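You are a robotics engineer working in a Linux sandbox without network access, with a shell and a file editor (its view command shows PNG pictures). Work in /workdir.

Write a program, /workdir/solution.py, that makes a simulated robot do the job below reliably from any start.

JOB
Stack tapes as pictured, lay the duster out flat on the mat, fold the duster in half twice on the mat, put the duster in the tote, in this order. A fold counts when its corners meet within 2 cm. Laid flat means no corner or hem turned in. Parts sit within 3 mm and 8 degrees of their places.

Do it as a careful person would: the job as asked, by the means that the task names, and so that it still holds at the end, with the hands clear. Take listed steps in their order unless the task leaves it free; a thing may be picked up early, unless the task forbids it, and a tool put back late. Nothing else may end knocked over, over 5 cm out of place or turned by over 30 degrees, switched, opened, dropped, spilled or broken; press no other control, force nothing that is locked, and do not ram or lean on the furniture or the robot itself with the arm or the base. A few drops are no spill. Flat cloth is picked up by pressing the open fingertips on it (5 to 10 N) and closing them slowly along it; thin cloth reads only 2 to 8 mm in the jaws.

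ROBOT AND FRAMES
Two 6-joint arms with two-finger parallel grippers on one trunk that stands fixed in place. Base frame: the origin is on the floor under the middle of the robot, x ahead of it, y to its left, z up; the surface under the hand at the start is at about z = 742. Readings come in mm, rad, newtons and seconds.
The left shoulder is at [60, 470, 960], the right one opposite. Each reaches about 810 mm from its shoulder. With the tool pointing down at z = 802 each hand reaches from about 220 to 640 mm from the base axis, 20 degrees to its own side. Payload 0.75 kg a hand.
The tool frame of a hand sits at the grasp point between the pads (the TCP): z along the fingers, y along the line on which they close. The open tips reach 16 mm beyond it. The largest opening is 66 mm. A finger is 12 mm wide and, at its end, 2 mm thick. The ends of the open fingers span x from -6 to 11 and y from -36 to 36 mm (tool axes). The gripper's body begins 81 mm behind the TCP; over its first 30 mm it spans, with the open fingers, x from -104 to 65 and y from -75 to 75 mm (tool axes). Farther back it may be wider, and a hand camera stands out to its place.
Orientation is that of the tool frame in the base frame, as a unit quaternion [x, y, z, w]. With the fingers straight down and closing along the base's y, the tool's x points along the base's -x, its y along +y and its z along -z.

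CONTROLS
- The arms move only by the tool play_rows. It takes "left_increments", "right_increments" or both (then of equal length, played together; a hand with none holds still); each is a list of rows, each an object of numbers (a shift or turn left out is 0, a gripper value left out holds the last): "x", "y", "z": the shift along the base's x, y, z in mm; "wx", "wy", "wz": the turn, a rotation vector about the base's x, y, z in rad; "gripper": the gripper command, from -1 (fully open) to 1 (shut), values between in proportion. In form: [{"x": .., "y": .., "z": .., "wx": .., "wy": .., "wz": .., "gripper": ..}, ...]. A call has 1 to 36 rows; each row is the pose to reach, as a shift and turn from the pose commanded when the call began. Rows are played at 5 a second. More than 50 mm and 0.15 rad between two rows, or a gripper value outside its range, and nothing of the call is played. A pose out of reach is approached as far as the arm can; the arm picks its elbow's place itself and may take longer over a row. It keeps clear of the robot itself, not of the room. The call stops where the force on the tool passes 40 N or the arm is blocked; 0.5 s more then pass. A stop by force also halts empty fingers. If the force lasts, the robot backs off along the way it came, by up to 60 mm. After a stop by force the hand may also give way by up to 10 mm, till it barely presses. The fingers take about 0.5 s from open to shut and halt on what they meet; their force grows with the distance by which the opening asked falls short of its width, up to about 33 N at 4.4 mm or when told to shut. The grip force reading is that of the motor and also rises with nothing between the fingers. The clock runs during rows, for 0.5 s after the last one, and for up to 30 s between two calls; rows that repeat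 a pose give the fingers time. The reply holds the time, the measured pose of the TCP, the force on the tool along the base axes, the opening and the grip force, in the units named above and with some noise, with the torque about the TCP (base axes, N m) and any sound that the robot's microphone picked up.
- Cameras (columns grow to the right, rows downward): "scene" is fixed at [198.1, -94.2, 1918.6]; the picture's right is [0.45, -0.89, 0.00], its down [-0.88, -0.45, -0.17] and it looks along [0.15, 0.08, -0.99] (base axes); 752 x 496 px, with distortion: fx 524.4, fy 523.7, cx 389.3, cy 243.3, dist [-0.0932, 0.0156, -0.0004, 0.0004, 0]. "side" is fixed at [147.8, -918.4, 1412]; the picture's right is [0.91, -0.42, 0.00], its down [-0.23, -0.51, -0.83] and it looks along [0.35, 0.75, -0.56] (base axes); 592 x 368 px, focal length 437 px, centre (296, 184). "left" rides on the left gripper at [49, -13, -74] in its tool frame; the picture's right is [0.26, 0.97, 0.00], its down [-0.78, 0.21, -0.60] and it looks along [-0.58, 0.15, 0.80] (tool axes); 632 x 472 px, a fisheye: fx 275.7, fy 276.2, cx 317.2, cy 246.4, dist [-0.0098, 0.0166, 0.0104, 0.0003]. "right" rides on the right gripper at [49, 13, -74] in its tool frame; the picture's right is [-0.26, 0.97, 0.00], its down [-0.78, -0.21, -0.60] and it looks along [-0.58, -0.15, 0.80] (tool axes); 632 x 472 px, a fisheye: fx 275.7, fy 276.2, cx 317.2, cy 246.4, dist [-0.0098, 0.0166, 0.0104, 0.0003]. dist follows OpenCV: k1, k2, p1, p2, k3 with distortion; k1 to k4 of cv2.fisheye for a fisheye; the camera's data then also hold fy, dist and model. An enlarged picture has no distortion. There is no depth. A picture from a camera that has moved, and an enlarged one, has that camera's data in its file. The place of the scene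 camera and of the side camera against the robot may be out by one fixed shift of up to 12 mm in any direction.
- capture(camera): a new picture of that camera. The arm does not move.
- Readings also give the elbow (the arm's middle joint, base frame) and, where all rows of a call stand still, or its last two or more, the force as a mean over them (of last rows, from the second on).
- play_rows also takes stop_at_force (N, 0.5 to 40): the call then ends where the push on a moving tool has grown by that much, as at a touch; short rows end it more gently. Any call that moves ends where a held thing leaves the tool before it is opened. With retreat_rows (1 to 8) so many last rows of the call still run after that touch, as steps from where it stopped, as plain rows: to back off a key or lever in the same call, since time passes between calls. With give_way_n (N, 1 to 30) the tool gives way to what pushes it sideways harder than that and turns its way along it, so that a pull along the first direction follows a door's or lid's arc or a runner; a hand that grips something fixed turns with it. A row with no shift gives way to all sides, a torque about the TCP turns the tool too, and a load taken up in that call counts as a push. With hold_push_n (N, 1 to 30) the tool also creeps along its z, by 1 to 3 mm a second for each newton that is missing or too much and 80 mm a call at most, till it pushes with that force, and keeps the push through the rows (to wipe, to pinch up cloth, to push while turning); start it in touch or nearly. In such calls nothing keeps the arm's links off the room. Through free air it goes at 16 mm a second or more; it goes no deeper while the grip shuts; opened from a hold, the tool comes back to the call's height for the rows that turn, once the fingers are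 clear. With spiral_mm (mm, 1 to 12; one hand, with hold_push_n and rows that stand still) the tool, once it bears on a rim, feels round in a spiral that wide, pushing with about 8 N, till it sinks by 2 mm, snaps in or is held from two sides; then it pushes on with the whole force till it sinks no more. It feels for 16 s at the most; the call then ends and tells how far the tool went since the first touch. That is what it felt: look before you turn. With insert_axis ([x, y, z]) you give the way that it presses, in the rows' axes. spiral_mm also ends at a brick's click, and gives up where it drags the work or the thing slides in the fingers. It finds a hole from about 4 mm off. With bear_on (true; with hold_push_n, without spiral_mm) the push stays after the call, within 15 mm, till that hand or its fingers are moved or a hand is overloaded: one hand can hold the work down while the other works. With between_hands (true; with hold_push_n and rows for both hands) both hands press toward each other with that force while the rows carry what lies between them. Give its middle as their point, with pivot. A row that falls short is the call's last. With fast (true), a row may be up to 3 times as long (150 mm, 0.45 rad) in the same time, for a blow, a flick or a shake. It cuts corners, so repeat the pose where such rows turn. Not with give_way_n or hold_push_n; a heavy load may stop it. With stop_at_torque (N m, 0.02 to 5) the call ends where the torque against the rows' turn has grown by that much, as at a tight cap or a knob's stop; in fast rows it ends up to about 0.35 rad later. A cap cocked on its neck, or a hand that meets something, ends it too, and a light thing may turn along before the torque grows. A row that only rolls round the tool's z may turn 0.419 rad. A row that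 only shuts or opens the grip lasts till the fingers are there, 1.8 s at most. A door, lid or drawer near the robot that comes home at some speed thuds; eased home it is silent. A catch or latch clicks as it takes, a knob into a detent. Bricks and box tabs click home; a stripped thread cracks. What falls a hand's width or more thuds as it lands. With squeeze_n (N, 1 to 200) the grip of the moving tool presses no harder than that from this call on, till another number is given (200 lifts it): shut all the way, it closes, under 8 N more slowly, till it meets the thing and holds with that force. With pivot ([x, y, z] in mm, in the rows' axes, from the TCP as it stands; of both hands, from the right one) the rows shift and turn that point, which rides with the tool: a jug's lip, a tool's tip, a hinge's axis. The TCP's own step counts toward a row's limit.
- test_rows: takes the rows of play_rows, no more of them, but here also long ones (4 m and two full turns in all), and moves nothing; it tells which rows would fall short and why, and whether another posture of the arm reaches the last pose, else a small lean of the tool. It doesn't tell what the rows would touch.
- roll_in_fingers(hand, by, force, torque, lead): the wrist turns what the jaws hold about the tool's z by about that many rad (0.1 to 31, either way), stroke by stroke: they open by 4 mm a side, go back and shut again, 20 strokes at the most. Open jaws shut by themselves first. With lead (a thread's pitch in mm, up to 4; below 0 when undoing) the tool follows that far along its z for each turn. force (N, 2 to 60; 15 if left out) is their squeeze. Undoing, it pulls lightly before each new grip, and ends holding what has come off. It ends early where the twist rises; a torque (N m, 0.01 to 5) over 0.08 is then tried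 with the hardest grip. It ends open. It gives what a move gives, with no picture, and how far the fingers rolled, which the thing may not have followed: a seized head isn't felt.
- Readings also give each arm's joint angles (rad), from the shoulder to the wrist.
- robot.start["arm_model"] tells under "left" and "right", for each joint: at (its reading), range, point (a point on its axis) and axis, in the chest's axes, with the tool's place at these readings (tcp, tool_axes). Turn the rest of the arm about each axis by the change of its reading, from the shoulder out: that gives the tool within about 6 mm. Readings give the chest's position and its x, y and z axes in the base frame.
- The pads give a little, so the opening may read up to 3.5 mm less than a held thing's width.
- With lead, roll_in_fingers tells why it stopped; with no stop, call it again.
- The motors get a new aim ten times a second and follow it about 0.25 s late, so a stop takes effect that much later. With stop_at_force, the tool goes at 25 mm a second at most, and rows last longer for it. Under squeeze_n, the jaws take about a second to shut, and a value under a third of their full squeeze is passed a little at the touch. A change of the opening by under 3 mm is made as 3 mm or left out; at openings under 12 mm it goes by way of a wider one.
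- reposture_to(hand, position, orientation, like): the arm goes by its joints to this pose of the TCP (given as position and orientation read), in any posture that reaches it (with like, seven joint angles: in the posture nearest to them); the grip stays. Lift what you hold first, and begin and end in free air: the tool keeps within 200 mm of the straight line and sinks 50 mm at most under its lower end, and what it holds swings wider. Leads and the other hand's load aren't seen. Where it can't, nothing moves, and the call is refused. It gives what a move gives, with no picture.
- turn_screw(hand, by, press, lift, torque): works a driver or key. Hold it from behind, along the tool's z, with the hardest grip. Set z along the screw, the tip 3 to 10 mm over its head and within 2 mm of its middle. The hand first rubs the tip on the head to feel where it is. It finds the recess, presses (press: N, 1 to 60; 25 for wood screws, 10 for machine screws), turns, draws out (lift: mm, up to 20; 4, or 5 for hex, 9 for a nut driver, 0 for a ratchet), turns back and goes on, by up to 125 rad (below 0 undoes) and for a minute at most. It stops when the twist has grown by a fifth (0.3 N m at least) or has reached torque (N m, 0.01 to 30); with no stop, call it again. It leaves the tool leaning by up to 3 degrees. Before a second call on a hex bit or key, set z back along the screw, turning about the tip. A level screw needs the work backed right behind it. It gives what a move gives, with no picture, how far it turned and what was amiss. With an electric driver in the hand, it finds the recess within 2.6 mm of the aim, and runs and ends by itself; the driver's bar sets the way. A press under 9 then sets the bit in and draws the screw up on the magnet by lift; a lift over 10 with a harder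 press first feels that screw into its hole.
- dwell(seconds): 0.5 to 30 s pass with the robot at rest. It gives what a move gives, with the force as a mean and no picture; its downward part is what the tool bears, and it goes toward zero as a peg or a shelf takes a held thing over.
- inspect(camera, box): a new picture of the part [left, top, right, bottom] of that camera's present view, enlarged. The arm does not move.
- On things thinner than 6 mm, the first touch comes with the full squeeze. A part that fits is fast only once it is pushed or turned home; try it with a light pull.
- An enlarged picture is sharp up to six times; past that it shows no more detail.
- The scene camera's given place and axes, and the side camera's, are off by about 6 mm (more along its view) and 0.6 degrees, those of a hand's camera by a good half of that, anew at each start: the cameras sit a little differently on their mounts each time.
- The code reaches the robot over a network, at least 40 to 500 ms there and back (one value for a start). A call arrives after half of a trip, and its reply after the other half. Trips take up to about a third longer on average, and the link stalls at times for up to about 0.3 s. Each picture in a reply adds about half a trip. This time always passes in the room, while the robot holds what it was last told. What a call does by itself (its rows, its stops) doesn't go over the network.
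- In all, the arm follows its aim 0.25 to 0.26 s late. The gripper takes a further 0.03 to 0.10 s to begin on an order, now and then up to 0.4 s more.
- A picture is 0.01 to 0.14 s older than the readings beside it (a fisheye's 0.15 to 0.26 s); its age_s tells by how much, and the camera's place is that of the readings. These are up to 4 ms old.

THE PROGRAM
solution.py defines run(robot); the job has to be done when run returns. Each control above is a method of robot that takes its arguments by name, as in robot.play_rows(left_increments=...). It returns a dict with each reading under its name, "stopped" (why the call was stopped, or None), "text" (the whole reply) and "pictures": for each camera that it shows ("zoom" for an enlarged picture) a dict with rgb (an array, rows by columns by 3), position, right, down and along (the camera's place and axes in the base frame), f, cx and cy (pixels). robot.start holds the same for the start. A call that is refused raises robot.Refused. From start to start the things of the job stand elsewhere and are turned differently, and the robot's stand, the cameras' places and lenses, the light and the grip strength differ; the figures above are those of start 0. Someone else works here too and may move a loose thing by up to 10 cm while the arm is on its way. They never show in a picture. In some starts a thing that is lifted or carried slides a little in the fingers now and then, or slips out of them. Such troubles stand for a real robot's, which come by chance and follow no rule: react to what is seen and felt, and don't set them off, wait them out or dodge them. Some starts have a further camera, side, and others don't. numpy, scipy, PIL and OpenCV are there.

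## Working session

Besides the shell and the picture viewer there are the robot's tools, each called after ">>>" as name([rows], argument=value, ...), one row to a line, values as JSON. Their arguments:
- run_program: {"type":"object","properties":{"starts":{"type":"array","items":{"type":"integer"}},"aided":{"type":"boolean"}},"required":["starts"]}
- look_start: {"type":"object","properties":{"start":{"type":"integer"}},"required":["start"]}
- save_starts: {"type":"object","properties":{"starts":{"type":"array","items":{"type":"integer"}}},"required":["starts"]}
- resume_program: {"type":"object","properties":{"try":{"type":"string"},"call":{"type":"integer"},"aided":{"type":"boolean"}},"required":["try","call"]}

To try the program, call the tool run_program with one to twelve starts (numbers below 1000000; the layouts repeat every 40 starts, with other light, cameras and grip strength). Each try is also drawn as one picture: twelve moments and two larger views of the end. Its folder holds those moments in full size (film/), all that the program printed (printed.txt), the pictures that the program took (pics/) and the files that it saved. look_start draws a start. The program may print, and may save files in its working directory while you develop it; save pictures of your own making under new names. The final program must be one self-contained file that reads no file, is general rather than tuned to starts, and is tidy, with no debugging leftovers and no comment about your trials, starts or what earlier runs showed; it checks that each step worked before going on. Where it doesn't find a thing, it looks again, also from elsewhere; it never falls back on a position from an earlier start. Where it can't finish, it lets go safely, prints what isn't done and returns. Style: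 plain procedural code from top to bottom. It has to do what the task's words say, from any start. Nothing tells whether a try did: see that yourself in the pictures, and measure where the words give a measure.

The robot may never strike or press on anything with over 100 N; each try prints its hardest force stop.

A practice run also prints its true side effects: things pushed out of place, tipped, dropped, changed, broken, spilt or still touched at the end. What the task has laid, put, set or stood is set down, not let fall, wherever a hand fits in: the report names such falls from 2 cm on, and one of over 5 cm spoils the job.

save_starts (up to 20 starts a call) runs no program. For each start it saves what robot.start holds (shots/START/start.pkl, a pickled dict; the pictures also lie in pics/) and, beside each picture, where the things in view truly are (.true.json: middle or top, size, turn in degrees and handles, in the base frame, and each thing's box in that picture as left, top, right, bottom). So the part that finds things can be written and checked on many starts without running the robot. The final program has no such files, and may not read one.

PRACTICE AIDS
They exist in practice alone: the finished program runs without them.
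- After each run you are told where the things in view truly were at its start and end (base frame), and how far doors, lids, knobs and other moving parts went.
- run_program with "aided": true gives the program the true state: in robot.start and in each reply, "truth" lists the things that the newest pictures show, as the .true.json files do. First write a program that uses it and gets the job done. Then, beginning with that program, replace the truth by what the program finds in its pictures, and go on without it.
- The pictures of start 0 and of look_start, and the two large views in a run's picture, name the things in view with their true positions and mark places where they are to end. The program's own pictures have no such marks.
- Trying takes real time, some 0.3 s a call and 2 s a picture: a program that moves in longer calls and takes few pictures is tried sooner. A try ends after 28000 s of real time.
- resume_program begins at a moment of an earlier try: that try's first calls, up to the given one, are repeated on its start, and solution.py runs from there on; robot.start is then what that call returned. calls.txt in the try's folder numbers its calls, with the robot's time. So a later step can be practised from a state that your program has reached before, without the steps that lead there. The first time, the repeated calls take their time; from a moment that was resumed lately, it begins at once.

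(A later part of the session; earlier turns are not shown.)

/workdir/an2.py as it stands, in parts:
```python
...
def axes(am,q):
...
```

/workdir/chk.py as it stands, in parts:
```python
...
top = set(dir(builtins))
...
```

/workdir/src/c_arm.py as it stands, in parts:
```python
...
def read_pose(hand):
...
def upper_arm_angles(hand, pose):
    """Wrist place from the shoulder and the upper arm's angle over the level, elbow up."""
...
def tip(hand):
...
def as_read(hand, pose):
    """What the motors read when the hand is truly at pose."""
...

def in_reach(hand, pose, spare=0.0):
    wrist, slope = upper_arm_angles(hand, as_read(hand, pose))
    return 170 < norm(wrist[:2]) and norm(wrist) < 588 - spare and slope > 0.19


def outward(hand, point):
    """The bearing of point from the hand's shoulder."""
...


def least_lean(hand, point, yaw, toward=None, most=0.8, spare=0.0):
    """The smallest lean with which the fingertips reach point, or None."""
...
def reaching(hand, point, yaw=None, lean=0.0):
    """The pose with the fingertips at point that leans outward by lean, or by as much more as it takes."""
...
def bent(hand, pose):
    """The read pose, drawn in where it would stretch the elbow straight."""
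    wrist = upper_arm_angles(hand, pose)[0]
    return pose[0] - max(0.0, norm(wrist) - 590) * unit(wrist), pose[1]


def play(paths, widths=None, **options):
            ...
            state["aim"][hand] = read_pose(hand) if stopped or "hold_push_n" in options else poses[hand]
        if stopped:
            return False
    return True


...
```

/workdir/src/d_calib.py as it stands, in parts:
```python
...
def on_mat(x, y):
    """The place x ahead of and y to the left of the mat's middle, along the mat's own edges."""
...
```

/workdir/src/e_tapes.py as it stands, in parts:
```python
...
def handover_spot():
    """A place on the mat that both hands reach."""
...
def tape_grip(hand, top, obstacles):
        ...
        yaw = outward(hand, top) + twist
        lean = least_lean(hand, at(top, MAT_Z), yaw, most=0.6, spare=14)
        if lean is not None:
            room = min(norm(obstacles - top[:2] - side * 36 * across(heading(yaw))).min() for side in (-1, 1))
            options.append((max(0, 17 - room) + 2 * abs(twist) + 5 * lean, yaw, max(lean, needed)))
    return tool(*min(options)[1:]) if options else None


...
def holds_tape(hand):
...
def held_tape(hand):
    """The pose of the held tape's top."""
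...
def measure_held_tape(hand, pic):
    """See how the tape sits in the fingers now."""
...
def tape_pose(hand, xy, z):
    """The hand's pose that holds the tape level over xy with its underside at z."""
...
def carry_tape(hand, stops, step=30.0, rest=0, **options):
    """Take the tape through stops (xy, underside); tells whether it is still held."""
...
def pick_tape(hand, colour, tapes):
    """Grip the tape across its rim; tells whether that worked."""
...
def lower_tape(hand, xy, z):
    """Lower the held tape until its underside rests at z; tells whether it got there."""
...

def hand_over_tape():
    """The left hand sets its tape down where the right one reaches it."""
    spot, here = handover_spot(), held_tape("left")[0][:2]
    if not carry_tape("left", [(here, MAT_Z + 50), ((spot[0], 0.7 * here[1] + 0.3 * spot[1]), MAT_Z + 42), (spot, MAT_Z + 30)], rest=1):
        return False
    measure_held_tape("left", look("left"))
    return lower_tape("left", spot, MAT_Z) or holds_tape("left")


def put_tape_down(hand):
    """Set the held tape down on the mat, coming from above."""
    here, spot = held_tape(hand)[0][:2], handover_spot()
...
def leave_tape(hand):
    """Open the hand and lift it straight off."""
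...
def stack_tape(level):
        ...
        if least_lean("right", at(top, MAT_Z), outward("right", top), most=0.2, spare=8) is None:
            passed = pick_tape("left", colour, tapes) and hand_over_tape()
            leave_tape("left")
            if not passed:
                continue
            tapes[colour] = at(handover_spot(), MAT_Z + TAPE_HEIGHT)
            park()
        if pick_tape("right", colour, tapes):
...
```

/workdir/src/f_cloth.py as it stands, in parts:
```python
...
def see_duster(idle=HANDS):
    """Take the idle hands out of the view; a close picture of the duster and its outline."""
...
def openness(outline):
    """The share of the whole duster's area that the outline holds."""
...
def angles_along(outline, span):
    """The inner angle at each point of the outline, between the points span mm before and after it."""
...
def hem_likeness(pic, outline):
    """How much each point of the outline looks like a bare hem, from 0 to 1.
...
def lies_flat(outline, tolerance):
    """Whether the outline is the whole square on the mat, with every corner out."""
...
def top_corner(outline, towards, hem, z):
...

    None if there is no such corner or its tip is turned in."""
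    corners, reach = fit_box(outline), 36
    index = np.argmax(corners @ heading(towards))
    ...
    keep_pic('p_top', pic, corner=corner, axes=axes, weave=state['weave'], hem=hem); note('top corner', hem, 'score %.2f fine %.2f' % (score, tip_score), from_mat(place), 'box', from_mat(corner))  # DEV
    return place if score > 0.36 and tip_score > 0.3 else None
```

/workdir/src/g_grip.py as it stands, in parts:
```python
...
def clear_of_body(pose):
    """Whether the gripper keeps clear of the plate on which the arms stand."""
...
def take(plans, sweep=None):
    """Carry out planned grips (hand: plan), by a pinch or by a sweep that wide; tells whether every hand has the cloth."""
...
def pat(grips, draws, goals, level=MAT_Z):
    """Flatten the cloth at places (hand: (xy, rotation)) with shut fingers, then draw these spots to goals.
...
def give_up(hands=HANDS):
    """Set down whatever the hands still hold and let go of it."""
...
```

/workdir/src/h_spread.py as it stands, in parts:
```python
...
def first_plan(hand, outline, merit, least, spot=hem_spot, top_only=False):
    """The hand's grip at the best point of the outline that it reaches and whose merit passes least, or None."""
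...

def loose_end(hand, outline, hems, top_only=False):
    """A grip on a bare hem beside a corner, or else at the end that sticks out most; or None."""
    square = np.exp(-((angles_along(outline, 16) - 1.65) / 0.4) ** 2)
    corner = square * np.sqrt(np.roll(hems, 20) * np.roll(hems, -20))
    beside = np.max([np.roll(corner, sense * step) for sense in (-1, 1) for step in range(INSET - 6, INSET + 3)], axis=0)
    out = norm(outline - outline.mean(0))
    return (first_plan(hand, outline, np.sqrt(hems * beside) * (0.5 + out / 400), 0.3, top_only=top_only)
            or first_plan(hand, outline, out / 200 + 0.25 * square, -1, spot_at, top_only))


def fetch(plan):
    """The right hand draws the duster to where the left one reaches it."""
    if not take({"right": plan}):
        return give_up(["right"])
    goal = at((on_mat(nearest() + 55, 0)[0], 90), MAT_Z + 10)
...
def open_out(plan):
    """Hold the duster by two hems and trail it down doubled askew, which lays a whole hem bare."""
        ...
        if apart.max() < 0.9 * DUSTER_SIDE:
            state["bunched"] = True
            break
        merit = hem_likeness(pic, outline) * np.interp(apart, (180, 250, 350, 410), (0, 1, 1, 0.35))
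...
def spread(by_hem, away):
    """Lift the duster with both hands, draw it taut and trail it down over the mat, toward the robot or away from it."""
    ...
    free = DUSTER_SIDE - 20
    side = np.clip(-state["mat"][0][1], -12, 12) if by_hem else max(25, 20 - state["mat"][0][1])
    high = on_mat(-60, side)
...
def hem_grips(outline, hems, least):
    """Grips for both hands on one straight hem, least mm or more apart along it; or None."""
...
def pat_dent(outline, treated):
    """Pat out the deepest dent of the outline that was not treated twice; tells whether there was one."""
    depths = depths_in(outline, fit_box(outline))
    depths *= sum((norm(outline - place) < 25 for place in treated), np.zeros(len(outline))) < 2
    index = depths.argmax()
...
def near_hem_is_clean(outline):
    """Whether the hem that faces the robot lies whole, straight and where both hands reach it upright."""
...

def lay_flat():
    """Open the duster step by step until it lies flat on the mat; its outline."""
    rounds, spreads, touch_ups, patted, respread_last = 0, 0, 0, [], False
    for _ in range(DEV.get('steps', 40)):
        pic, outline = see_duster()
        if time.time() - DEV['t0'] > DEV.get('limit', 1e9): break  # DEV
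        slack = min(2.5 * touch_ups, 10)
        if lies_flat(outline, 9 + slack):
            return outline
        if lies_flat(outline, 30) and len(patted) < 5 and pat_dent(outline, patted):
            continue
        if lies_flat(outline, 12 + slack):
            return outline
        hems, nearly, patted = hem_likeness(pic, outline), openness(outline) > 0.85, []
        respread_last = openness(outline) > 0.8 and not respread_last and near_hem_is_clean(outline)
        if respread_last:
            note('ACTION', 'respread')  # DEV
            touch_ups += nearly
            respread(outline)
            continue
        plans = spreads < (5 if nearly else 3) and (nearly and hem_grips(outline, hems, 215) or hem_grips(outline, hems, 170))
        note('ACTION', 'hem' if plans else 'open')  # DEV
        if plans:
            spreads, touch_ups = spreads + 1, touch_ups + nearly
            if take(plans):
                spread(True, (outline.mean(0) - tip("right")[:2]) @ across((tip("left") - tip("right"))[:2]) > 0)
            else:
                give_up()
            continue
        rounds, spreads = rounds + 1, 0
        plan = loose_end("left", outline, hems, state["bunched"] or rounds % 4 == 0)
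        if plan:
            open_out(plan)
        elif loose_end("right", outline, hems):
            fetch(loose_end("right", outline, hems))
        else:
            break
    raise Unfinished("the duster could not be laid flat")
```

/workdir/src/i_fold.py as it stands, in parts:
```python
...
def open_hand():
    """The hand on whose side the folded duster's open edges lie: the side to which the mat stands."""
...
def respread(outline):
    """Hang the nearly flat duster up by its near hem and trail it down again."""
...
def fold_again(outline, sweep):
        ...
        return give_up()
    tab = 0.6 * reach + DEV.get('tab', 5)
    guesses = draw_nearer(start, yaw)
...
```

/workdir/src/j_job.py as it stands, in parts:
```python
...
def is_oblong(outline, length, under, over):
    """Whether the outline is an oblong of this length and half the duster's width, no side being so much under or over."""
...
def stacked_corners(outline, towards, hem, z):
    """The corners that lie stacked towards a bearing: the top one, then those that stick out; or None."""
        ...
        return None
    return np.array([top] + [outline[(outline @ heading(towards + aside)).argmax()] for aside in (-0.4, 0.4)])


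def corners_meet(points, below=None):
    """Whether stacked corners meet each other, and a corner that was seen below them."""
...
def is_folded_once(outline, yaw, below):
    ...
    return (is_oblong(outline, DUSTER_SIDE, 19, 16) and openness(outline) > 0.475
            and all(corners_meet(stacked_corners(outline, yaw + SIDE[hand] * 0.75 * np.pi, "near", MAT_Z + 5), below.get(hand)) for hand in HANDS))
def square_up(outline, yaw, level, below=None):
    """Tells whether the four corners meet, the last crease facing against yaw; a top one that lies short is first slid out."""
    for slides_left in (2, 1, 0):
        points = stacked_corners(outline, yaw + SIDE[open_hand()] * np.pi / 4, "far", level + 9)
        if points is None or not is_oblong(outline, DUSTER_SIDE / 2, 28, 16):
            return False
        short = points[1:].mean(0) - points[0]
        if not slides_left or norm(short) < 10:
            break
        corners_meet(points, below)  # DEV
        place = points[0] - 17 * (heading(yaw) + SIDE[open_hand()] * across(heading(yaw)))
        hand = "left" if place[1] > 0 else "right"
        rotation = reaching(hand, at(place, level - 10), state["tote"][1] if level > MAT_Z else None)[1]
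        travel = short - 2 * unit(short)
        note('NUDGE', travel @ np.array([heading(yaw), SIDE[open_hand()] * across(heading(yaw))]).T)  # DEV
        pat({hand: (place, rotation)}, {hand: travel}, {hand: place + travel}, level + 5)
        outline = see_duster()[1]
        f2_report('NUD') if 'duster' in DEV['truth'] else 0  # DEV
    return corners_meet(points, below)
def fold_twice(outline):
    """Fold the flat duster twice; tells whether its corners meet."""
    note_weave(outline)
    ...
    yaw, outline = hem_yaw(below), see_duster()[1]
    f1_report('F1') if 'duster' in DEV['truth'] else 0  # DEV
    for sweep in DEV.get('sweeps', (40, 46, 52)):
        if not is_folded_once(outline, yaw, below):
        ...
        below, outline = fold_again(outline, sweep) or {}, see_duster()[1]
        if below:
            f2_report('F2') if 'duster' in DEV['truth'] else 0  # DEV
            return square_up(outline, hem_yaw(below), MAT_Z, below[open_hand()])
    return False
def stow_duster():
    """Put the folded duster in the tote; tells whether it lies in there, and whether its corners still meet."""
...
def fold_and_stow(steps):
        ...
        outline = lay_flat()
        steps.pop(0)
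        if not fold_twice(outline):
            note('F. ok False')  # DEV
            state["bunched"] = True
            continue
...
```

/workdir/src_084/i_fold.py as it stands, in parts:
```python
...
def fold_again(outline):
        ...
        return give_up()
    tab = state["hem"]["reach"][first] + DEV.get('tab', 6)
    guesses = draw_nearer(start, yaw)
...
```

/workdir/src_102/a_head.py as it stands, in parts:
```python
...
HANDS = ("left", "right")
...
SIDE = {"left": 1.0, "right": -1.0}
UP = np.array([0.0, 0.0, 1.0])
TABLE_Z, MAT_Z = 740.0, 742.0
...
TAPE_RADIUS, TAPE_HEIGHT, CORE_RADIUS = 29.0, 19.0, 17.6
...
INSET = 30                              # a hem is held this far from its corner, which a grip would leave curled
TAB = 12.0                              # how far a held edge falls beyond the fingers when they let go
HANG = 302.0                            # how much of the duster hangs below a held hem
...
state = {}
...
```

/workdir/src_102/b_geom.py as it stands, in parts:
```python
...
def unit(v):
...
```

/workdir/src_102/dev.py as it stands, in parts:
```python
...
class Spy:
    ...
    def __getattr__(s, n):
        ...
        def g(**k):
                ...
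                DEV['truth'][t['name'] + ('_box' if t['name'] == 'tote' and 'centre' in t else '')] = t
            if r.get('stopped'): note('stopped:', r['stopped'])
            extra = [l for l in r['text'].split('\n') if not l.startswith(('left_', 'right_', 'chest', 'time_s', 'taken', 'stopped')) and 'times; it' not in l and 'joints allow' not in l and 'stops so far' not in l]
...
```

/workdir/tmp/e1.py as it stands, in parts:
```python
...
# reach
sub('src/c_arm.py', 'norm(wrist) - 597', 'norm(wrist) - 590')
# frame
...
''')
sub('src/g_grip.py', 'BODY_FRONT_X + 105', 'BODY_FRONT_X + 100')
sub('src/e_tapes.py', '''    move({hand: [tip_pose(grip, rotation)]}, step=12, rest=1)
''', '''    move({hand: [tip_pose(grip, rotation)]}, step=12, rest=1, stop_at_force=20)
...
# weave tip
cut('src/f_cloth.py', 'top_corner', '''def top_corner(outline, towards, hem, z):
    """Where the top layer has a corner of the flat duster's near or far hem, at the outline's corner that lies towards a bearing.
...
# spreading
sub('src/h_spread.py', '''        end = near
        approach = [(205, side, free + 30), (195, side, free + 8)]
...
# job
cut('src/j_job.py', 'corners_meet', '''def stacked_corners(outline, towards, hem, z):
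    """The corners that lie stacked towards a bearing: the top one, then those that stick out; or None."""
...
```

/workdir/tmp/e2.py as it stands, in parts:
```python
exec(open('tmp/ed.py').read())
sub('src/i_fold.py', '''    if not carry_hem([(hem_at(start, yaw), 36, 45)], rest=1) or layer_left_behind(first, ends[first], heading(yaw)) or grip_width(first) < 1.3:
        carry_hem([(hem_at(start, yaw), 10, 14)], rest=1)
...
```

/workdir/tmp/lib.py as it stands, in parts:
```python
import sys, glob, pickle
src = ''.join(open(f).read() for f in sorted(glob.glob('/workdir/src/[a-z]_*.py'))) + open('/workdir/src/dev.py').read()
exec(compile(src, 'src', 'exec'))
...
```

View /workdir/runs/103_start130/film.png

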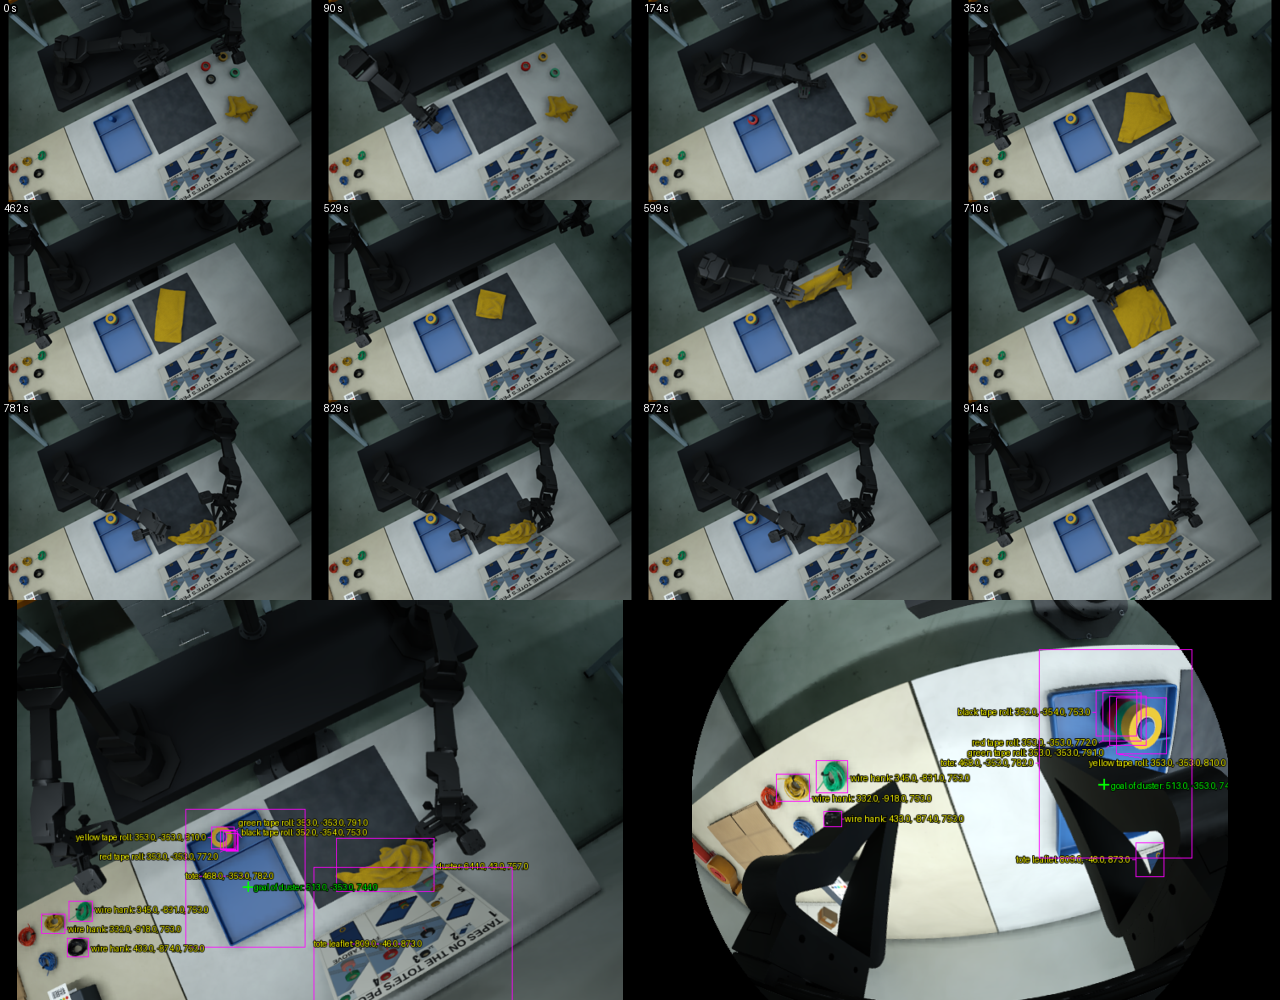

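```bash
cd /workdir; ls runs/103_start121/film runs/103_start130/film | tr '\n' ' '; sed -n '478,490p' runs/103_start121/calls.txt; sed -n '480,492p' runs/103_start130/calls.txt; python3 - <<'EOF'
import pickle,glob,numpy as np
s=pickle.load(open(sorted(glob.glob('shots/*/start.pkl'))[0],'rb'))
m=s['arm_model']['right']
for k in m: print(k, np.round(m[k],3).tolist())
EOF
sed -n '270,276p' runs/103_start121/notes.txt | cut -c1-250; ls runs/103_start130/pics | tail -42 | head -8
```

```text
runs/103_start121/film: 00_0s.png 01_67s.png 02_99s.png 03_178s.png 04_247s.png 05_353s.png 06_420s.png 07_544s.png 08_617s.png 09_754s.png 10_868s.png 11_927s.png  runs/103_start130/film: 00_0s.png 01_90s.png 02_174s.png 03_352s.png 04_462s.png 05_529s.png 06_599s.png 07_710s.png 08_781s.png 09_829s.png 10_872s.png 11_914s.png 478 838.8 s play_rows
479 840.0 s play_rows
480 841.5 s play_rows
481 847.1 s play_rows
482 848.7 s play_rows
483 850.4 s play_rows
484 851.6 s play_rows
485 852.9 s play_rows
486 854.0 s play_rows
487 855.0 s play_rows
488 859.8 s play_rows
489 862.0 s play_rows
490 864.3 s play_rows
480 756.8 s play_rows
481 758.0 s play_rows
482 759.2 s play_rows
483 760.3 s play_rows
484 764.1 s play_rows
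485 765.5 s play_rows
486 767.5 s play_rows
487 770.7 s play_rows
488 771.7 s play_rows
489 773.1 s play_rows
490 774.3 s play_rows
491 774.4 s capture
492 774.5 s inspect
at [0.924, 0.371, 0.0, 1.131, 0.0, 1.658, 0.919]
range [[-3.054, 3.054], [-1.815, 1.222], [0.0, 0.0], [0.035, 3.107], [-3.054, 3.054], [-1.833, 2.199], [-3.054, 3.054]]
point [[60.0, -470.0, -48.1], [60.0, -470.0, 0.0], [60.0, -470.0, 0.0], [158.9, -339.0, 258.1], [279.1, -179.8, 271.9], [339.2, -100.1, 278.9], [338.1, -101.6, 174.1]]
axis [[0.0, 0.0, 1.0], [-0.798, 0.602, 0.0], [0.0, 0.0, 0.0], [-0.798, 0.602, 0.0], [0.601, 0.796, 0.069], [-0.798, 0.602, 0.0], [-0.011, -0.014, -1.0]]
[468 821s 1853r] ACTION hem
[468 821s 1853r] take {'left': ([71.0, 130.0], -122, 0.32), 'right': ([146.0, -93.0], 162, 0.48)} None
[472 831s 1861r] near [0.1 0.6 5.5] left tip [545.7  62.2 747.5] lag [0.1 0.6 4.5] [-0.2  0.1  0.3] F [-8.1, 7.4, 7.4] w 27.7 gf 0.1
[472 831s 1861r] near [3.1 0.6 6.7] right tip [ 623.6 -160.9  748.7] lag [2.9 0.4 5.7] [ 0.4 -0.9 -0.2] F [-3.2, -1.9, 7.1] w 27.7 gf 0.5
[475 835s 1874r] bed {'left': ([3.5, -3.2, -3.3], 747.77, 746.11), 'right': ([3.6, -3.0, 2.2], 748.07, 748.98)}
[477 838s 1880r] bed {'left': ([0.0, -6.8, -3.2], 746.92, 746.98), 'right': ([4.2, -0.7, 1.4], 748.52, 748.38)}
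[480 842s 1893r] pinched left tip [547.3  56.3 746.1] lag [-0.5 -2.4 -0.3] [-0.  -0.2  0.4] F [-3.38, 2.16, 10.73] w 11.9 gf 0.2
562_zoom.json
562_zoom.png
568_scene.json
568_scene.png
569_zoom.json
569_zoom.png
575_scene.json
575_scene.pngTraceback (most recent call last):
  File "<stdin>", line 4, in <module>
    return _wrapfunc(a, 'round', decimals=decimals, out=out)
    return _wrapit(obj, method, *args, **kwds)
    result = getattr(arr, method)(*args, **kwds)
numpy._core._exceptions._UFuncOutputCastingError: Cannot cast ufunc 'multiply' output from dtype('float64') to dtype('bool') with casting rule 'same_kind'
```

```bash
cd /workdir; grep -lE "wipe|brush|stroke|smooth_tab|iron" runs/*/solution.py | sed -E 's/runs\/([0-9]*)_.*/\1/' | uniq | tr '\n' ' '; echo; grep -hE "^def (wipe|brush|stroke|iron|comb|tip_over|lay_tab)[a-z_]*\(" -A1 runs/*/solution.py | sort | uniq -c | sort -rn | head -20 | cut -c1-200; for s in 121 133; do grep -E "pinched left|lifted left" runs/103_start$s/notes.txt | awk '{printf "%s %s | ", $2, substr($4,1,1)}'; echo; done
```

```text
018 019 020 021 022 023 024 025 026 027 028 029 030 031 032 033 034 035 036 037 038 039 040 041 042 043 058 059 060 061 062 063 064 065 066 067 068 069 070 071 072 073 076 077 078 079 080 081 082 083 084 085 086 087 088 089 090 091 092 
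    107 --
     29 def iron(hands, way):
     29     """One finger of each shut hand pins the cloth while the other strokes it flat in the direction way."""
     27 def iron_hem(way):
     27     """Let go of a hem that was turned over along way, and stroke it flat with the opening fingers."""
     26 def stroke(lines, push=3.0, width=24.0):
     26     """Slide the pressing fingertips along lines (hand: (from, to))."""
     23     """Press the shut fingers down and open them: one pins the cloth while the other strokes it along the hand's way."""
     12 def stroke(ways, length):
     11 def stroke(ways, length, roll=0.04):
      2 def iron(hands, way, span=60, steps=5):
      2     play({h: [aimed(h)] * 5 for h in hands}, hold_push_n=4, insert_axis=[0, 0, -1])
      1 def iron(hand, corner, out, inset=30, width=48, roll=0.03):
      1     start = corner - inset * out
268s p | 275s l | 355s p | 362s l | 397s p | 404s l | 440s p | 447s l | 501s p | 508s l | 561s p | 564s l | 646s p | 648s l | 675s p | 682s l | 772s p | 780s l | 842s p | 849s l | 900s p | 902s l | 
296s p | 303s l | 399s p | 403s l | 442s p | 446s l | 492s p | 499s l | 553s p | 557s l | 627s l | 674s p | 682s l | 780s p | 782s l | 837s p | 844s l | 915s l | 
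```

```bash
cd /workdir; cat v.py | head -30; for s in 123 124 127 129 130 133; do ls runs/103_start$s/*p_low.pkl runs/103_start$s/*p_top.pkl | sed 's/.*start//' | tr '\n' ' '; echo; done
```

```text
import sys,glob,cv2,numpy as np
from viewc import load,draw
from mont import mont
# v.py COLS SIZE files : cloth plan views and raw pictures in one montage
size=int(sys.argv[2]); ims=[]
for f in sys.argv[3:]:
    if f.endswith('_cloth.pkl'): im=draw(f,(215,215),430/size)[0]
    elif f.endswith('.png'): im=cv2.imread(f)
    else:
        d=load(f); im=d['pic']['rgb'][:,:,::-1].astype(np.float32); im=np.ascontiguousarray(np.clip(im*235/np.percentile(im,99.5),0,255).astype(np.uint8))
        cv2.putText(im,f.split('/')[-2][:3]+' '+f.split('/')[-1][:-4],(3,24),0,.8,(255,255,0),2)
    k=size/max(im.shape[:2]); ims.append(cv2.resize(im,None,fx=k,fy=k,interpolation=cv2.INTER_AREA))
mont(ims,'tmp/m.png',int(sys.argv[1]))
123/286_p_top.pkl 123/287_p_top.pkl 123/326_p_low.pkl 123/334_p_top.pkl 123/501_p_top.pkl 123/502_p_top.pkl 123/538_p_low.pkl 123/546_p_top.pkl 123/560_p_top.pkl 123/577_p_top.pkl 
124/350_p_top.pkl 124/491_p_top.pkl 124/492_p_top.pkl 124/551_p_low.pkl 124/559_p_top.pkl 
127/333_p_top.pkl 127/334_p_top.pkl 127/370_p_low.pkl 127/378_p_top.pkl 127/554_p_top.pkl 
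129/353_p_top.pkl 129/354_p_top.pkl 129/391_p_low.pkl 129/399_p_top.pkl 
130/313_p_top.pkl 130/314_p_top.pkl 130/351_p_low.pkl 130/359_p_top.pkl 
133/346_p_top.pkl 133/347_p_top.pkl 133/386_p_low.pkl 133/394_p_top.pkl 133/515_p_top.pkl 133/516_p_top.pkl 133/555_p_low.pkl 133/563_p_top.pkl 133/598_p_top.pkl 133/611_p_top.pkl 
```

```bash
cd /workdir; f=$(ls runs/092*/solution.py); awk '/^def iron_hem/,/^def [a-h,j-z]/' $f | head -16 | cut -c1-200; grep -n "iron_hem(" $f | cut -c1-160; cd runs; python3 - <<'EOF'
import os
os.chdir('/workdir')
os.system('python3 v.py 4 330 '+' '.join('runs/103_start'+s for s in '123/326_p_low.pkl 123/334_p_top.pkl 124/551_p_low.pkl 124/559_p_top.pkl 127/370_p_low.pkl 127/378_p_top.pkl 129/391_p_low.pkl 129/399_p_top.pkl 130/351_p_low.pkl 130/359_p_top.pkl 133/386_p_low.pkl 133/394_p_top.pkl'.split()))
EOF
```

```text
def iron_hem(way):
    """Let go of a hem that was turned over along way, and stroke it flat with the opening fingers."""
    play({hand: [aimed(hand)] * 3 for hand in HANDS}, {hand: [14, 20, 24] for hand in HANDS})
    move({hand: [shifted(hand, 0, 60)] for hand in HANDS}, 15)
    snap(open_hand(), 'a'); f2_report('let go')  # DEV
    aside = {hand: DEV.get('aside', 0) * SIDE[hand] * across(way) * (hand == open_hand()) for hand in HANDS}
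    move({hand: [shifted(hand, aside[hand] - back * way, height) for back, height in ((45, 60), (45, 17), (DEV.get('behind', 14), 15))] for hand in HANDS},
         12, 1, {hand: 0 for hand in HANDS})
    stroke({hand: way for hand in HANDS}, min(64, DEV.get('sweep', 52) + 18), DEV.get('iron', 0.04))
    snap(open_hand(), 'b')  # DEV


def fold_again(outline):
1918:def iron_hem(way):
1950:    iron_hem(heading(held_hem()[1]))
```

View /workdir/tmp/m.png

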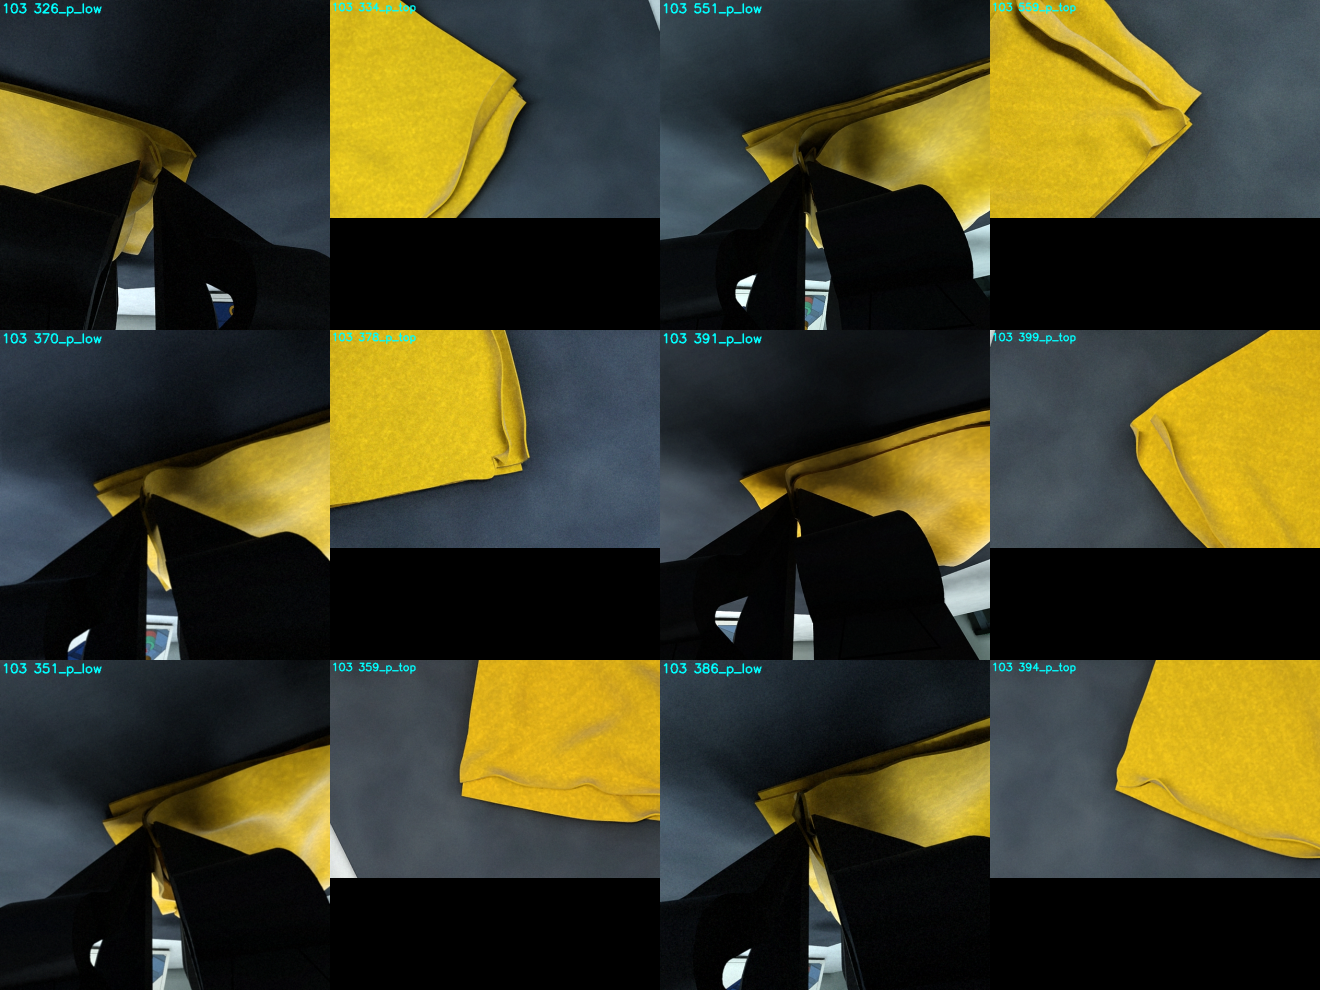

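```bash
cd /workdir; python3 v2.py 8 200 260 $(for n in 224 269 323 367 394 421 448 495; do ls runs/103_start125/${n}_cloth.pkl; done; for n in 216 239 262 290 321 432 468 497; do ls runs/103_start121/${n}_cloth.pkl; done; for n in 277 309 336 364 409 437 454 468; do ls runs/103_start137/${n}_cloth.pkl; done;  for n in 311 327 344 361 377 393 423 259; do ls runs/103_start126/${n}_cloth.pkl; done); grep -E "hem merit|take |GIVE|lifted|taut" runs/103_start125/notes.txt | awk -F'[][ ]' '$2>260 && $2<450' | sed -E 's/tip \[.*\] w/w/' | cut -c1-150
```

```text
[261 431s 845r] taut 387 away True swing 0.06 pull 2.3 1.1
[269 447s 894r] hem merit 1.99 of 2.00 length 189 like 0.77
[269 447s 894r] take {'left': ([50.0, 274.0], -60, 0.2), 'right': ([-94.0, 152.0], -48, 0.32)} None
[283 475s 970r] lifted left w 1.6 gf 31.3
[283 475s 970r] lifted right w 0.7 gf 0.1
[315 519s 1089r] taut 447 away False swing 0.85 pull 0.7 0.2
[323 536s 1140r] take {'left': ([-99.0, 299.0], -119, 0.0)} None
[336 557s 1181r] lifted left w 1.8 gf 30.8
[340 571s 1228r] take {'right': ([-111.0, 186.0], 105, 0.72)} None
[353 598s 1302r] lifted right w 1.8 gf 5.6
[358 608s 1334r] taut 294 away True swing 0.08 pull 1.5 1.1
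[367 628s 1376r] hem merit 2.16 of 2.17 length 204 like 0.80
[367 628s 1376r] take {'left': ([-78.0, 130.0], 5, 0.2), 'right': ([-56.0, -72.0], 11, 0.2)} None
[381 656s 1434r] lifted left w 1.6 gf 30.6
[381 656s 1434r] lifted right w 1.6 gf 31.0
[385 664s 1457r] taut 200 away False swing -0.08 pull 1.9 2.3
[394 686s 1506r] hem merit 2.12 of 2.30 length 184 like 0.81
[394 686s 1506r] take {'left': ([-146.0, 95.0], -7, 0.3), 'right': ([-151.0, -89.0], 0, 0.3)} None
[408 720s 1578r] lifted left w 1.6 gf 31.4
[408 720s 1578r] lifted right w 1.6 gf 31.1
[412 728s 1600r] taut 187 away False swing 0.02 pull 1.5 2.1
[421 750s 1648r] hem merit 1.98 of 2.24 length 173 like 0.77
[421 750s 1648r] take {'left': ([-149.0, 97.0], -4, 0.3), 'right': ([-148.0, -76.0], 1, 0.3)} None
[435 784s 1716r] lifted left w 1.8 gf 7.8
[435 784s 1716r] lifted right w 2.1 gf 4.1
[439 792s 1736r] taut 172 away False swing -0.01 pull 1.4 2.4
[448 814s 1786r] take {'left': ([-132.0, -73.0], 1, 0.56)} None
```

View /workdir/tmp/m.png

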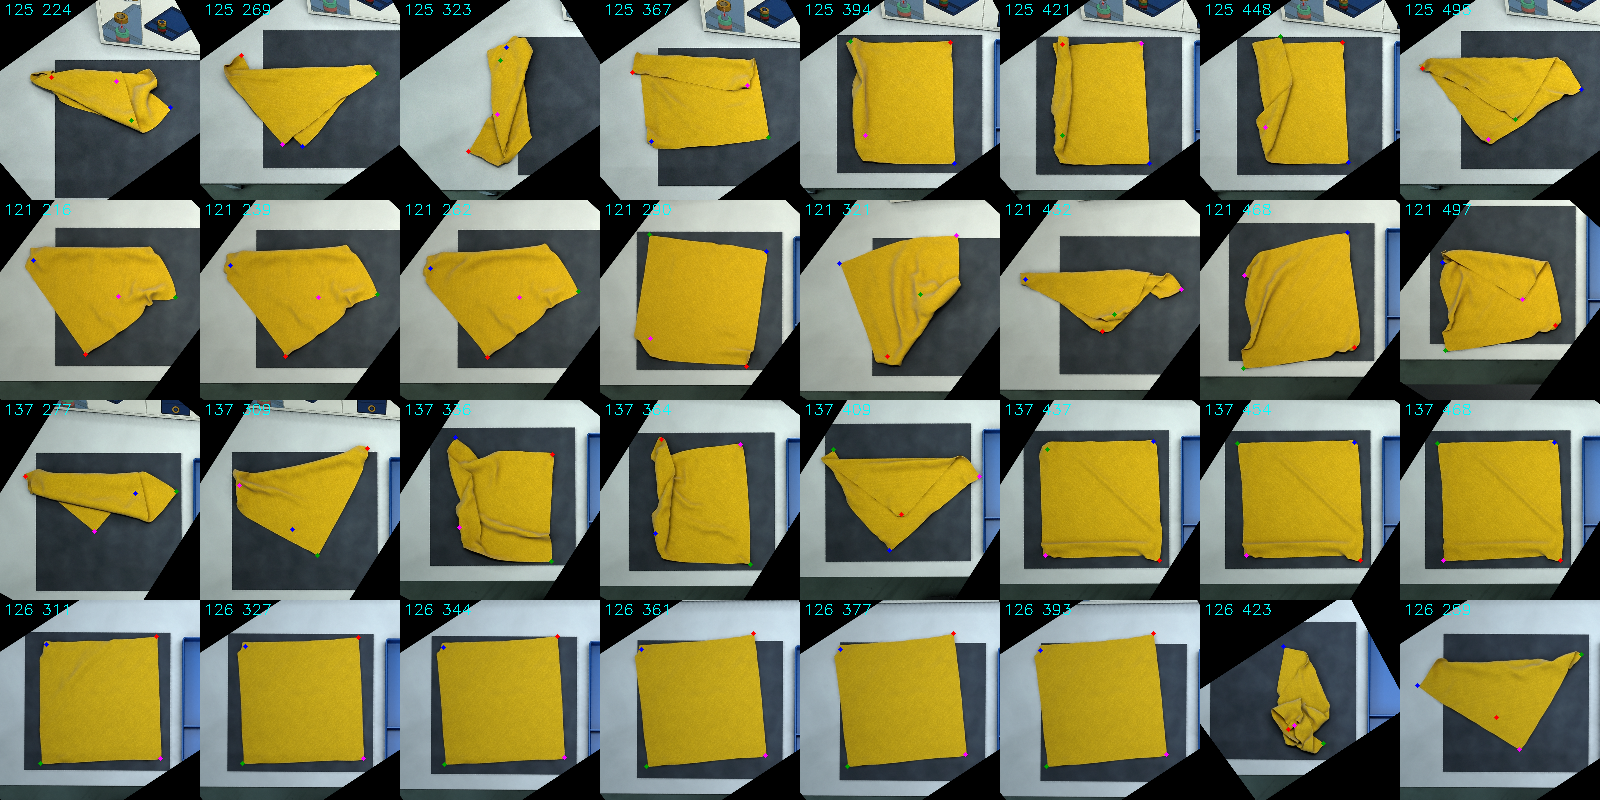

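```bash
cd /workdir; cat > tmp/e3.py <<'EOF'
exec(open('tmp/ed.py').read())
# elbow
sub('src/c_arm.py', '''def in_reach(hand, pose, spare=0.0):
    wrist, slope = upper_arm_angles(hand, as_read(hand, pose))
    return 170 < norm(wrist[:2]) and norm(wrist) < 588 - spare and slope > 0.19
''', '''def stretch_left(wrist):
    """How much farther the wrist may go from the shoulder with the elbow still safely bent."""
    return 588 - 0.1 * max(0.0, wrist[2]) - norm(wrist)


def in_reach(hand, pose, spare=0.0):
    wrist, slope = upper_arm_angles(hand, as_read(hand, pose))
    return 170 < norm(wrist[:2]) and stretch_left(wrist) > spare and slope > 0.19
''')
sub('src/c_arm.py', '''    return pose[0] - max(0.0, norm(wrist) - 590) * unit(wrist), pose[1]
''', '''    return pose[0] + min(0.0, stretch_left(wrist) + 2) * unit(wrist), pose[1]


def bend_elbow(hand):
    """Bend an elbow that has sunk straight, from where the arm can follow no rows."""
    place, rotation = read_pose(hand)
    wrist = upper_arm_angles(hand, (place, rotation))[0]
    joints = list(state["reading"][hand + "_joint angles"])
    note('ELBOW', hand, joints)  # DEV
    joints[3] = 1.0
    goal = place + (stretch_left(wrist) - 25) * unit(wrist) + 50 * UP
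    try:
        state["reading"] = state["robot"].reposture_to(hand=hand, position=goal.tolist(), like=joints,
                                                       orientation=Rotation.from_matrix(rotation).as_quat().tolist())
    except state["robot"].Refused as refusal:
        print("The %s elbow stays straight:" % hand, refusal)
    state["aim"][hand] = read_pose(hand)
''')
sub('src/c_arm.py', '''        if stopped:
            return False
    return True
''', '''        straight = [hand for hand in paths if state["reading"][hand + "_joint angles"][3] < 0.3]
        for hand in straight:
            bend_elbow(hand)
        if stopped or straight:
            return False
    return True
''')
sub('src/c_arm.py', 'return 170 < norm(wrist[:2])', 'return 170 < norm(wrist[:2])')
sub('src/dev.py', "if r.get('stopped'): note('stopped:', r['stopped'])", "if r.get('stopped'): note('stopped:', r['stopped'], r.get('left_joint angles'), r.get('right_joint angles'))\n            if min(r.get(h + '_joint angles', [1] * 4)[3] for h in HANDS) < 0.55: note('low elbow', [r[h + '_joint angles'][3] for h in HANDS])")
# tapes close to the body
sub('src/e_tapes.py', '''        lean = least_lean(hand, at(top, MAT_Z), yaw, most=0.6, spare=14)
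        if lean is not None:
            room = min(norm(obstacles - top[:2] - side * 36 * across(heading(yaw))).min() for side in (-1, 1))
            options.append((max(0, 17 - room) + 2 * abs(twist) + 5 * lean, yaw, max(lean, needed)))
''', '''        least = least_lean(hand, at(top, MAT_Z), yaw, most=0.6, spare=14)
        if least is None:
            continue
        room = min(norm(obstacles - top[:2] - side * 36 * across(heading(yaw))).min() for side in (-1, 1))
        for back in np.arange(0, 0.61, 0.1):        # close to the robot's body the hand has to lean away from it
            pose = tip_pose(at(top, MAT_Z), tool(yaw, max(least, needed) - back))
            if clear_of_body(pose) and in_reach(hand, pose):
                options.append((max(0, 17 - room) + 2 * abs(twist) + 5 * least + 25 * back, yaw, max(least, needed) - back))
                break
''')
cut('src/e_tapes.py', 'hand_over_tape', '''def hand_over_tape():
    """The left hand sets its tape down where the right one reaches it, or else where it can take it afresh; that place, or None."""
    spot, here = handover_spot(), held_tape("left")[0][:2]
    if not in_reach("left", tape_pose("left", spot, MAT_Z)):
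        spot = on_mat(-100, 150)
    if not carry_tape("left", [(here, MAT_Z + 50), ((spot[0], 0.7 * here[1] + 0.3 * spot[1]), MAT_Z + 42), (spot, MAT_Z + 30)], rest=1):
        return None
    measure_held_tape("left", look("left"))
    lower_tape("left", spot, MAT_Z)
    return spot if holds_tape("left") else None
''')
sub('src/e_tapes.py', '''            passed = pick_tape("left", colour, tapes) and hand_over_tape()
            leave_tape("left")
            if not passed:
                continue
            tapes[colour] = at(handover_spot(), MAT_Z + TAPE_HEIGHT)
''', '''            spot = hand_over_tape() if pick_tape("left", colour, tapes) else None
            leave_tape("left")
            if spot is None or norm(spot - handover_spot()) > 1:
                continue
            tapes[colour] = at(spot, MAT_Z + TAPE_HEIGHT)
''')
s = open('src/g_grip.py').read()
import re
m = re.search(r'def clear_of_body.*?\n\n\n', s, re.S)
open('src/g_grip.py', 'w').write(s.replace(m.group(0), ''))
sub('src/c_arm.py', 'def outward(hand, point):', m.group(0) + 'def outward(hand, point):')
# spreading
sub('src/h_spread.py', '''    side = np.clip(-state["mat"][0][1], -12, 12) if by_hem else''', '''    side = np.clip(-state["mat"][0][1], -12, 12) if by_hem and span > WIDE_HOLD - 12 else''')
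sub('src/a_head.py', 'TAB = 12.0 ', 'WIDE_HOLD = 215                         # held closer together than this, a hem lets the duster\'s sides fall in\nTAB = 12.0 ')
sub('src/h_spread.py', 'sum((norm(outline - place) < 25 for place in treated)', 'sum((norm(outline - place) < 45 for place in treated)')
cut('src/h_spread.py', 'loose_end', '''def loose_end(hand, outline, hems, top_only=False):
    """A grip on a bare hem beside a corner, or else at the end that sticks out most; or None."""
    square = np.exp(-((angles_along(outline, 16) - 1.65) / 0.4) ** 2)
    corner = square * np.sqrt(np.roll(hems, 20) * np.roll(hems, -20))
    beside = np.max([np.roll(corner, sense * step) for sense in (-1, 1) for step in range(INSET - 6, INSET + 3)], axis=0)
    out = norm(outline - outline.mean(0))
    return (first_plan(hand, outline, np.sqrt(hems * beside) * (0.5 + out / 400), 0.3, top_only=top_only)
            or first_plan(hand, outline, out / 200 + 0.25 * square, -1, spot_at, top_only))


def top_of_stack(outline, corner):
    """The left hand's grip on the top layer beside a corner where the duster's own corners lie stacked; or None."""
    return first_plan("left", outline, -abs(norm(outline - corner) - INSET), -8, top_only=True)
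''')
cut('src/h_spread.py', 'lay_flat', '''def lay_flat():
    """Open the duster step by step until it lies flat on the mat; its outline."""
    rounds, spreads, touch_ups, least_hold, patted, respread_last = 0, 0, 0, 170, [], False
    for _ in range(DEV.get('steps', 60)):
        pic, outline = see_duster()
        if time.time() - DEV['t0'] > DEV.get('limit', 1e9): break  # DEV
        slack, stack = min(2.5 * touch_ups, 10), state.pop("stack", None)
        if lies_flat(outline, 9 + slack):
            return outline
        if lies_flat(outline, 30) and len(patted) < 4 and pat_dent(outline, patted):
            continue
        if lies_flat(outline, 12 + slack):
            return outline
        hems, nearly, patted = hem_likeness(pic, outline), openness(outline) > 0.85, []
        respread_last = openness(outline) > 0.8 and not respread_last and near_hem_is_clean(outline)
        if respread_last:
            note('ACTION', 'respread')  # DEV
            touch_ups += nearly
            respread(outline)
            continue
        plans = stack is None and spreads < (5 if nearly else 3) and (hem_grips(outline, hems, WIDE_HOLD) or hem_grips(outline, hems, least_hold))
        note('ACTION', 'hem' if plans else 'open')  # DEV
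        if plans:
            spreads, touch_ups = spreads + 1, touch_ups + nearly
            if take(plans):
                least_hold = WIDE_HOLD
                spread(True, (outline.mean(0) - tip("right")[:2]) @ across((tip("left") - tip("right"))[:2]) > 0)
            else:
                give_up()
            continue
        rounds, spreads, least_hold = rounds + 1, 0, 170
        plan = stack is not None and top_of_stack(outline, stack) or loose_end("left", outline, hems, state["bunched"] or rounds % 4 == 0)
        if plan:
            open_out(plan)
        elif loose_end("right", outline, hems):
            fetch(loose_end("right", outline, hems))
        else:
            break
    raise Unfinished("the duster could not be laid flat")
''')
# checks
sub('src/f_cloth.py', '''
    None if there is no such corner or its tip is turned in."""''', '''
    Returns that place with its height over the layer, which a curled tip has; or None."""''')
sub('src/f_cloth.py', '''    return place if score > 0.36 and tip_score > 0.3 else None
''', '''    if score < 0.29:
        return None
    return at(place, 0) if tip_score > 0.3 else at(place + 3 * axes.sum(0), 13)
''')
sub('src/j_job.py', 'np.array([top] + [outline[(outline @ heading(towards + aside)).argmax()] for aside in (-0.4, 0.4)])', 'np.array([top] + [at(outline[(outline @ heading(towards + aside)).argmax()], 0) for aside in (-0.4, 0.4)])')
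cut('src/j_job.py', 'corners_meet', '''def corners_meet(points, below, within):
    """Whether stacked corners lie within this distance of each other, and of a corner that was seen below them, if any."""
    if points is None:
        return False
    note('SEEN spread %.0f' % norm(points[:, None] - points).max(), 'below', below is not None and norm(points - at(below, 0)).round())  # DEV
    points = points if below is None else np.vstack([points, at(below, 0)])
    return norm(points[:, None] - points).max() < within
''')
sub('src/j_job.py', '''MAT_Z + 5), below.get(hand)) for hand in HANDS))''', '''MAT_Z + 5), below.get(hand), MEET + 3)
                    for hand in HANDS))''')
cut('src/j_job.py', 'square_up', '''def square_up(outline, yaw, level, below=None):
    """Tells whether the four corners meet, the last crease facing against yaw; a top one that lies short is first slid out."""
    side = SIDE[open_hand()]
    for last_look in (False, True):
        points = stacked_corners(outline, yaw + side * np.pi / 4, "far", level + 9)
        if points is None or not is_oblong(outline, DUSTER_SIDE / 2, 28, 16):
            return False
        if corners_meet(points, below, MEET - 2):
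            return True
        short = (points[1:].mean(0) - points[0])[:2]
        if last_look or norm(short) < 8:
            return False
        place = points[0, :2] - 17 * (heading(yaw) + side * across(heading(yaw)))
        hand = "left" if place[1] > 0 else "right"
        rotation = reaching(hand, at(place, level - 10), state["tote"][1] if level > MAT_Z else None)[1]
        travel = np.clip(norm(short) - 4, 6, 14) * unit(short)
        note('NUDGE', travel @ np.array([heading(yaw), side * across(heading(yaw))]).T)  # DEV
        pat({hand: (place, rotation)}, {hand: travel}, {hand: place + travel}, level + 5)
        outline = see_duster()[1]
        f2_report('NUD') if 'duster' in DEV['truth'] else 0  # DEV
''')
sub('src/j_job.py', '''    f1_report('F1') if 'duster' in DEV['truth'] else 0  # DEV
''', '''    state["stack"] = below["left"]
    f1_report('F1') if 'duster' in DEV['truth'] else 0  # DEV
''')
sub('src/j_job.py', '''        if below:
            f2_report''', '''        if below:
            state["stack"] = below[open_hand()]
            f2_report''')
sub('src/j_job.py', '''            state["bunched"] = True
''', '')
sub('src/j_job.py', '''        steps.pop(0)
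        inside, neat = stow_duster()
''', '''        steps.pop(0)
        del state["stack"]
        inside, neat = stow_duster()
''')
sub('src/j_job.py', "DEV.get('sweeps', (40, 46, 52))", "DEV.get('sweeps', (29, 35, 41))")
sub('src/i_fold.py', "DEV.get('tab', 5)", "DEV.get('tab', 6)")
EOF
python3 tmp/e3.py
cat > full.py <<'EOF'
real_run = run
@guarded
def run(robot):
    DEV['limit'] = 2000; DEV['limit2'] = 1800
    k = int(round(robot.start['left_position'][0] * 10)) % 2
    DEV['sweeps'] = [(28, 34, 40), (32, 37, 42)][k]
    real_run(robot)
EOF
./mk.sh full.py; python3 chk.py 1 | head -2; cat tmp/lib.py | head -20; grep -n "def tape_grip" -A22 src/e_tapes.py | tail -14
```

```text
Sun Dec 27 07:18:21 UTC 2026
unused local in Spy {'__getattr__', '__init__'}
unused {'short_end', 'sys', 'load_state', 'cal_report', 'log_pinch', 'named_corners', 'variant', 'TABLE_Z', 'zoom_corners', 'probe', 'pairs', 'os'}
import sys, glob, pickle
src = ''.join(open(f).read() for f in sorted(glob.glob('/workdir/src/[a-z]_*.py'))) + open('/workdir/src/dev.py').read()
exec(compile(src, 'src', 'exec'))
def note(*a): pass
def load(f):
    d = pickle.load(open(f, 'rb')); p = d['pic']; p['rgb'] = cv2.imdecode(p['png'], 1); state['mat'] = d['mat']; return d
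165-        if least is None:
166-            continue
167-        room = min(norm(obstacles - top[:2] - side * 36 * across(heading(yaw))).min() for side in (-1, 1))
168-        for back in np.arange(0, 0.61, 0.1):        # close to the robot's body the hand has to lean away from it
169-            pose = tip_pose(at(top, MAT_Z), tool(yaw, max(least, needed) - back))
170-            if clear_of_body(pose) and in_reach(hand, pose):
171-                options.append((max(0, 17 - room) + 2 * abs(twist) + 5 * least + 25 * back, yaw, max(least, needed) - back))
172-                break
173-    return tool(*min(options)[1:]) if options else None
174-
175-
176-def obstacles_round(colour, tapes):
177-    """Points on the outline of everything that a finger should not land on."""
178-    walls = [(-160, -115), (160, -115), (160, 115), (-160, 115), (-160, -115), (-70, -115), (-70, 115)]
```

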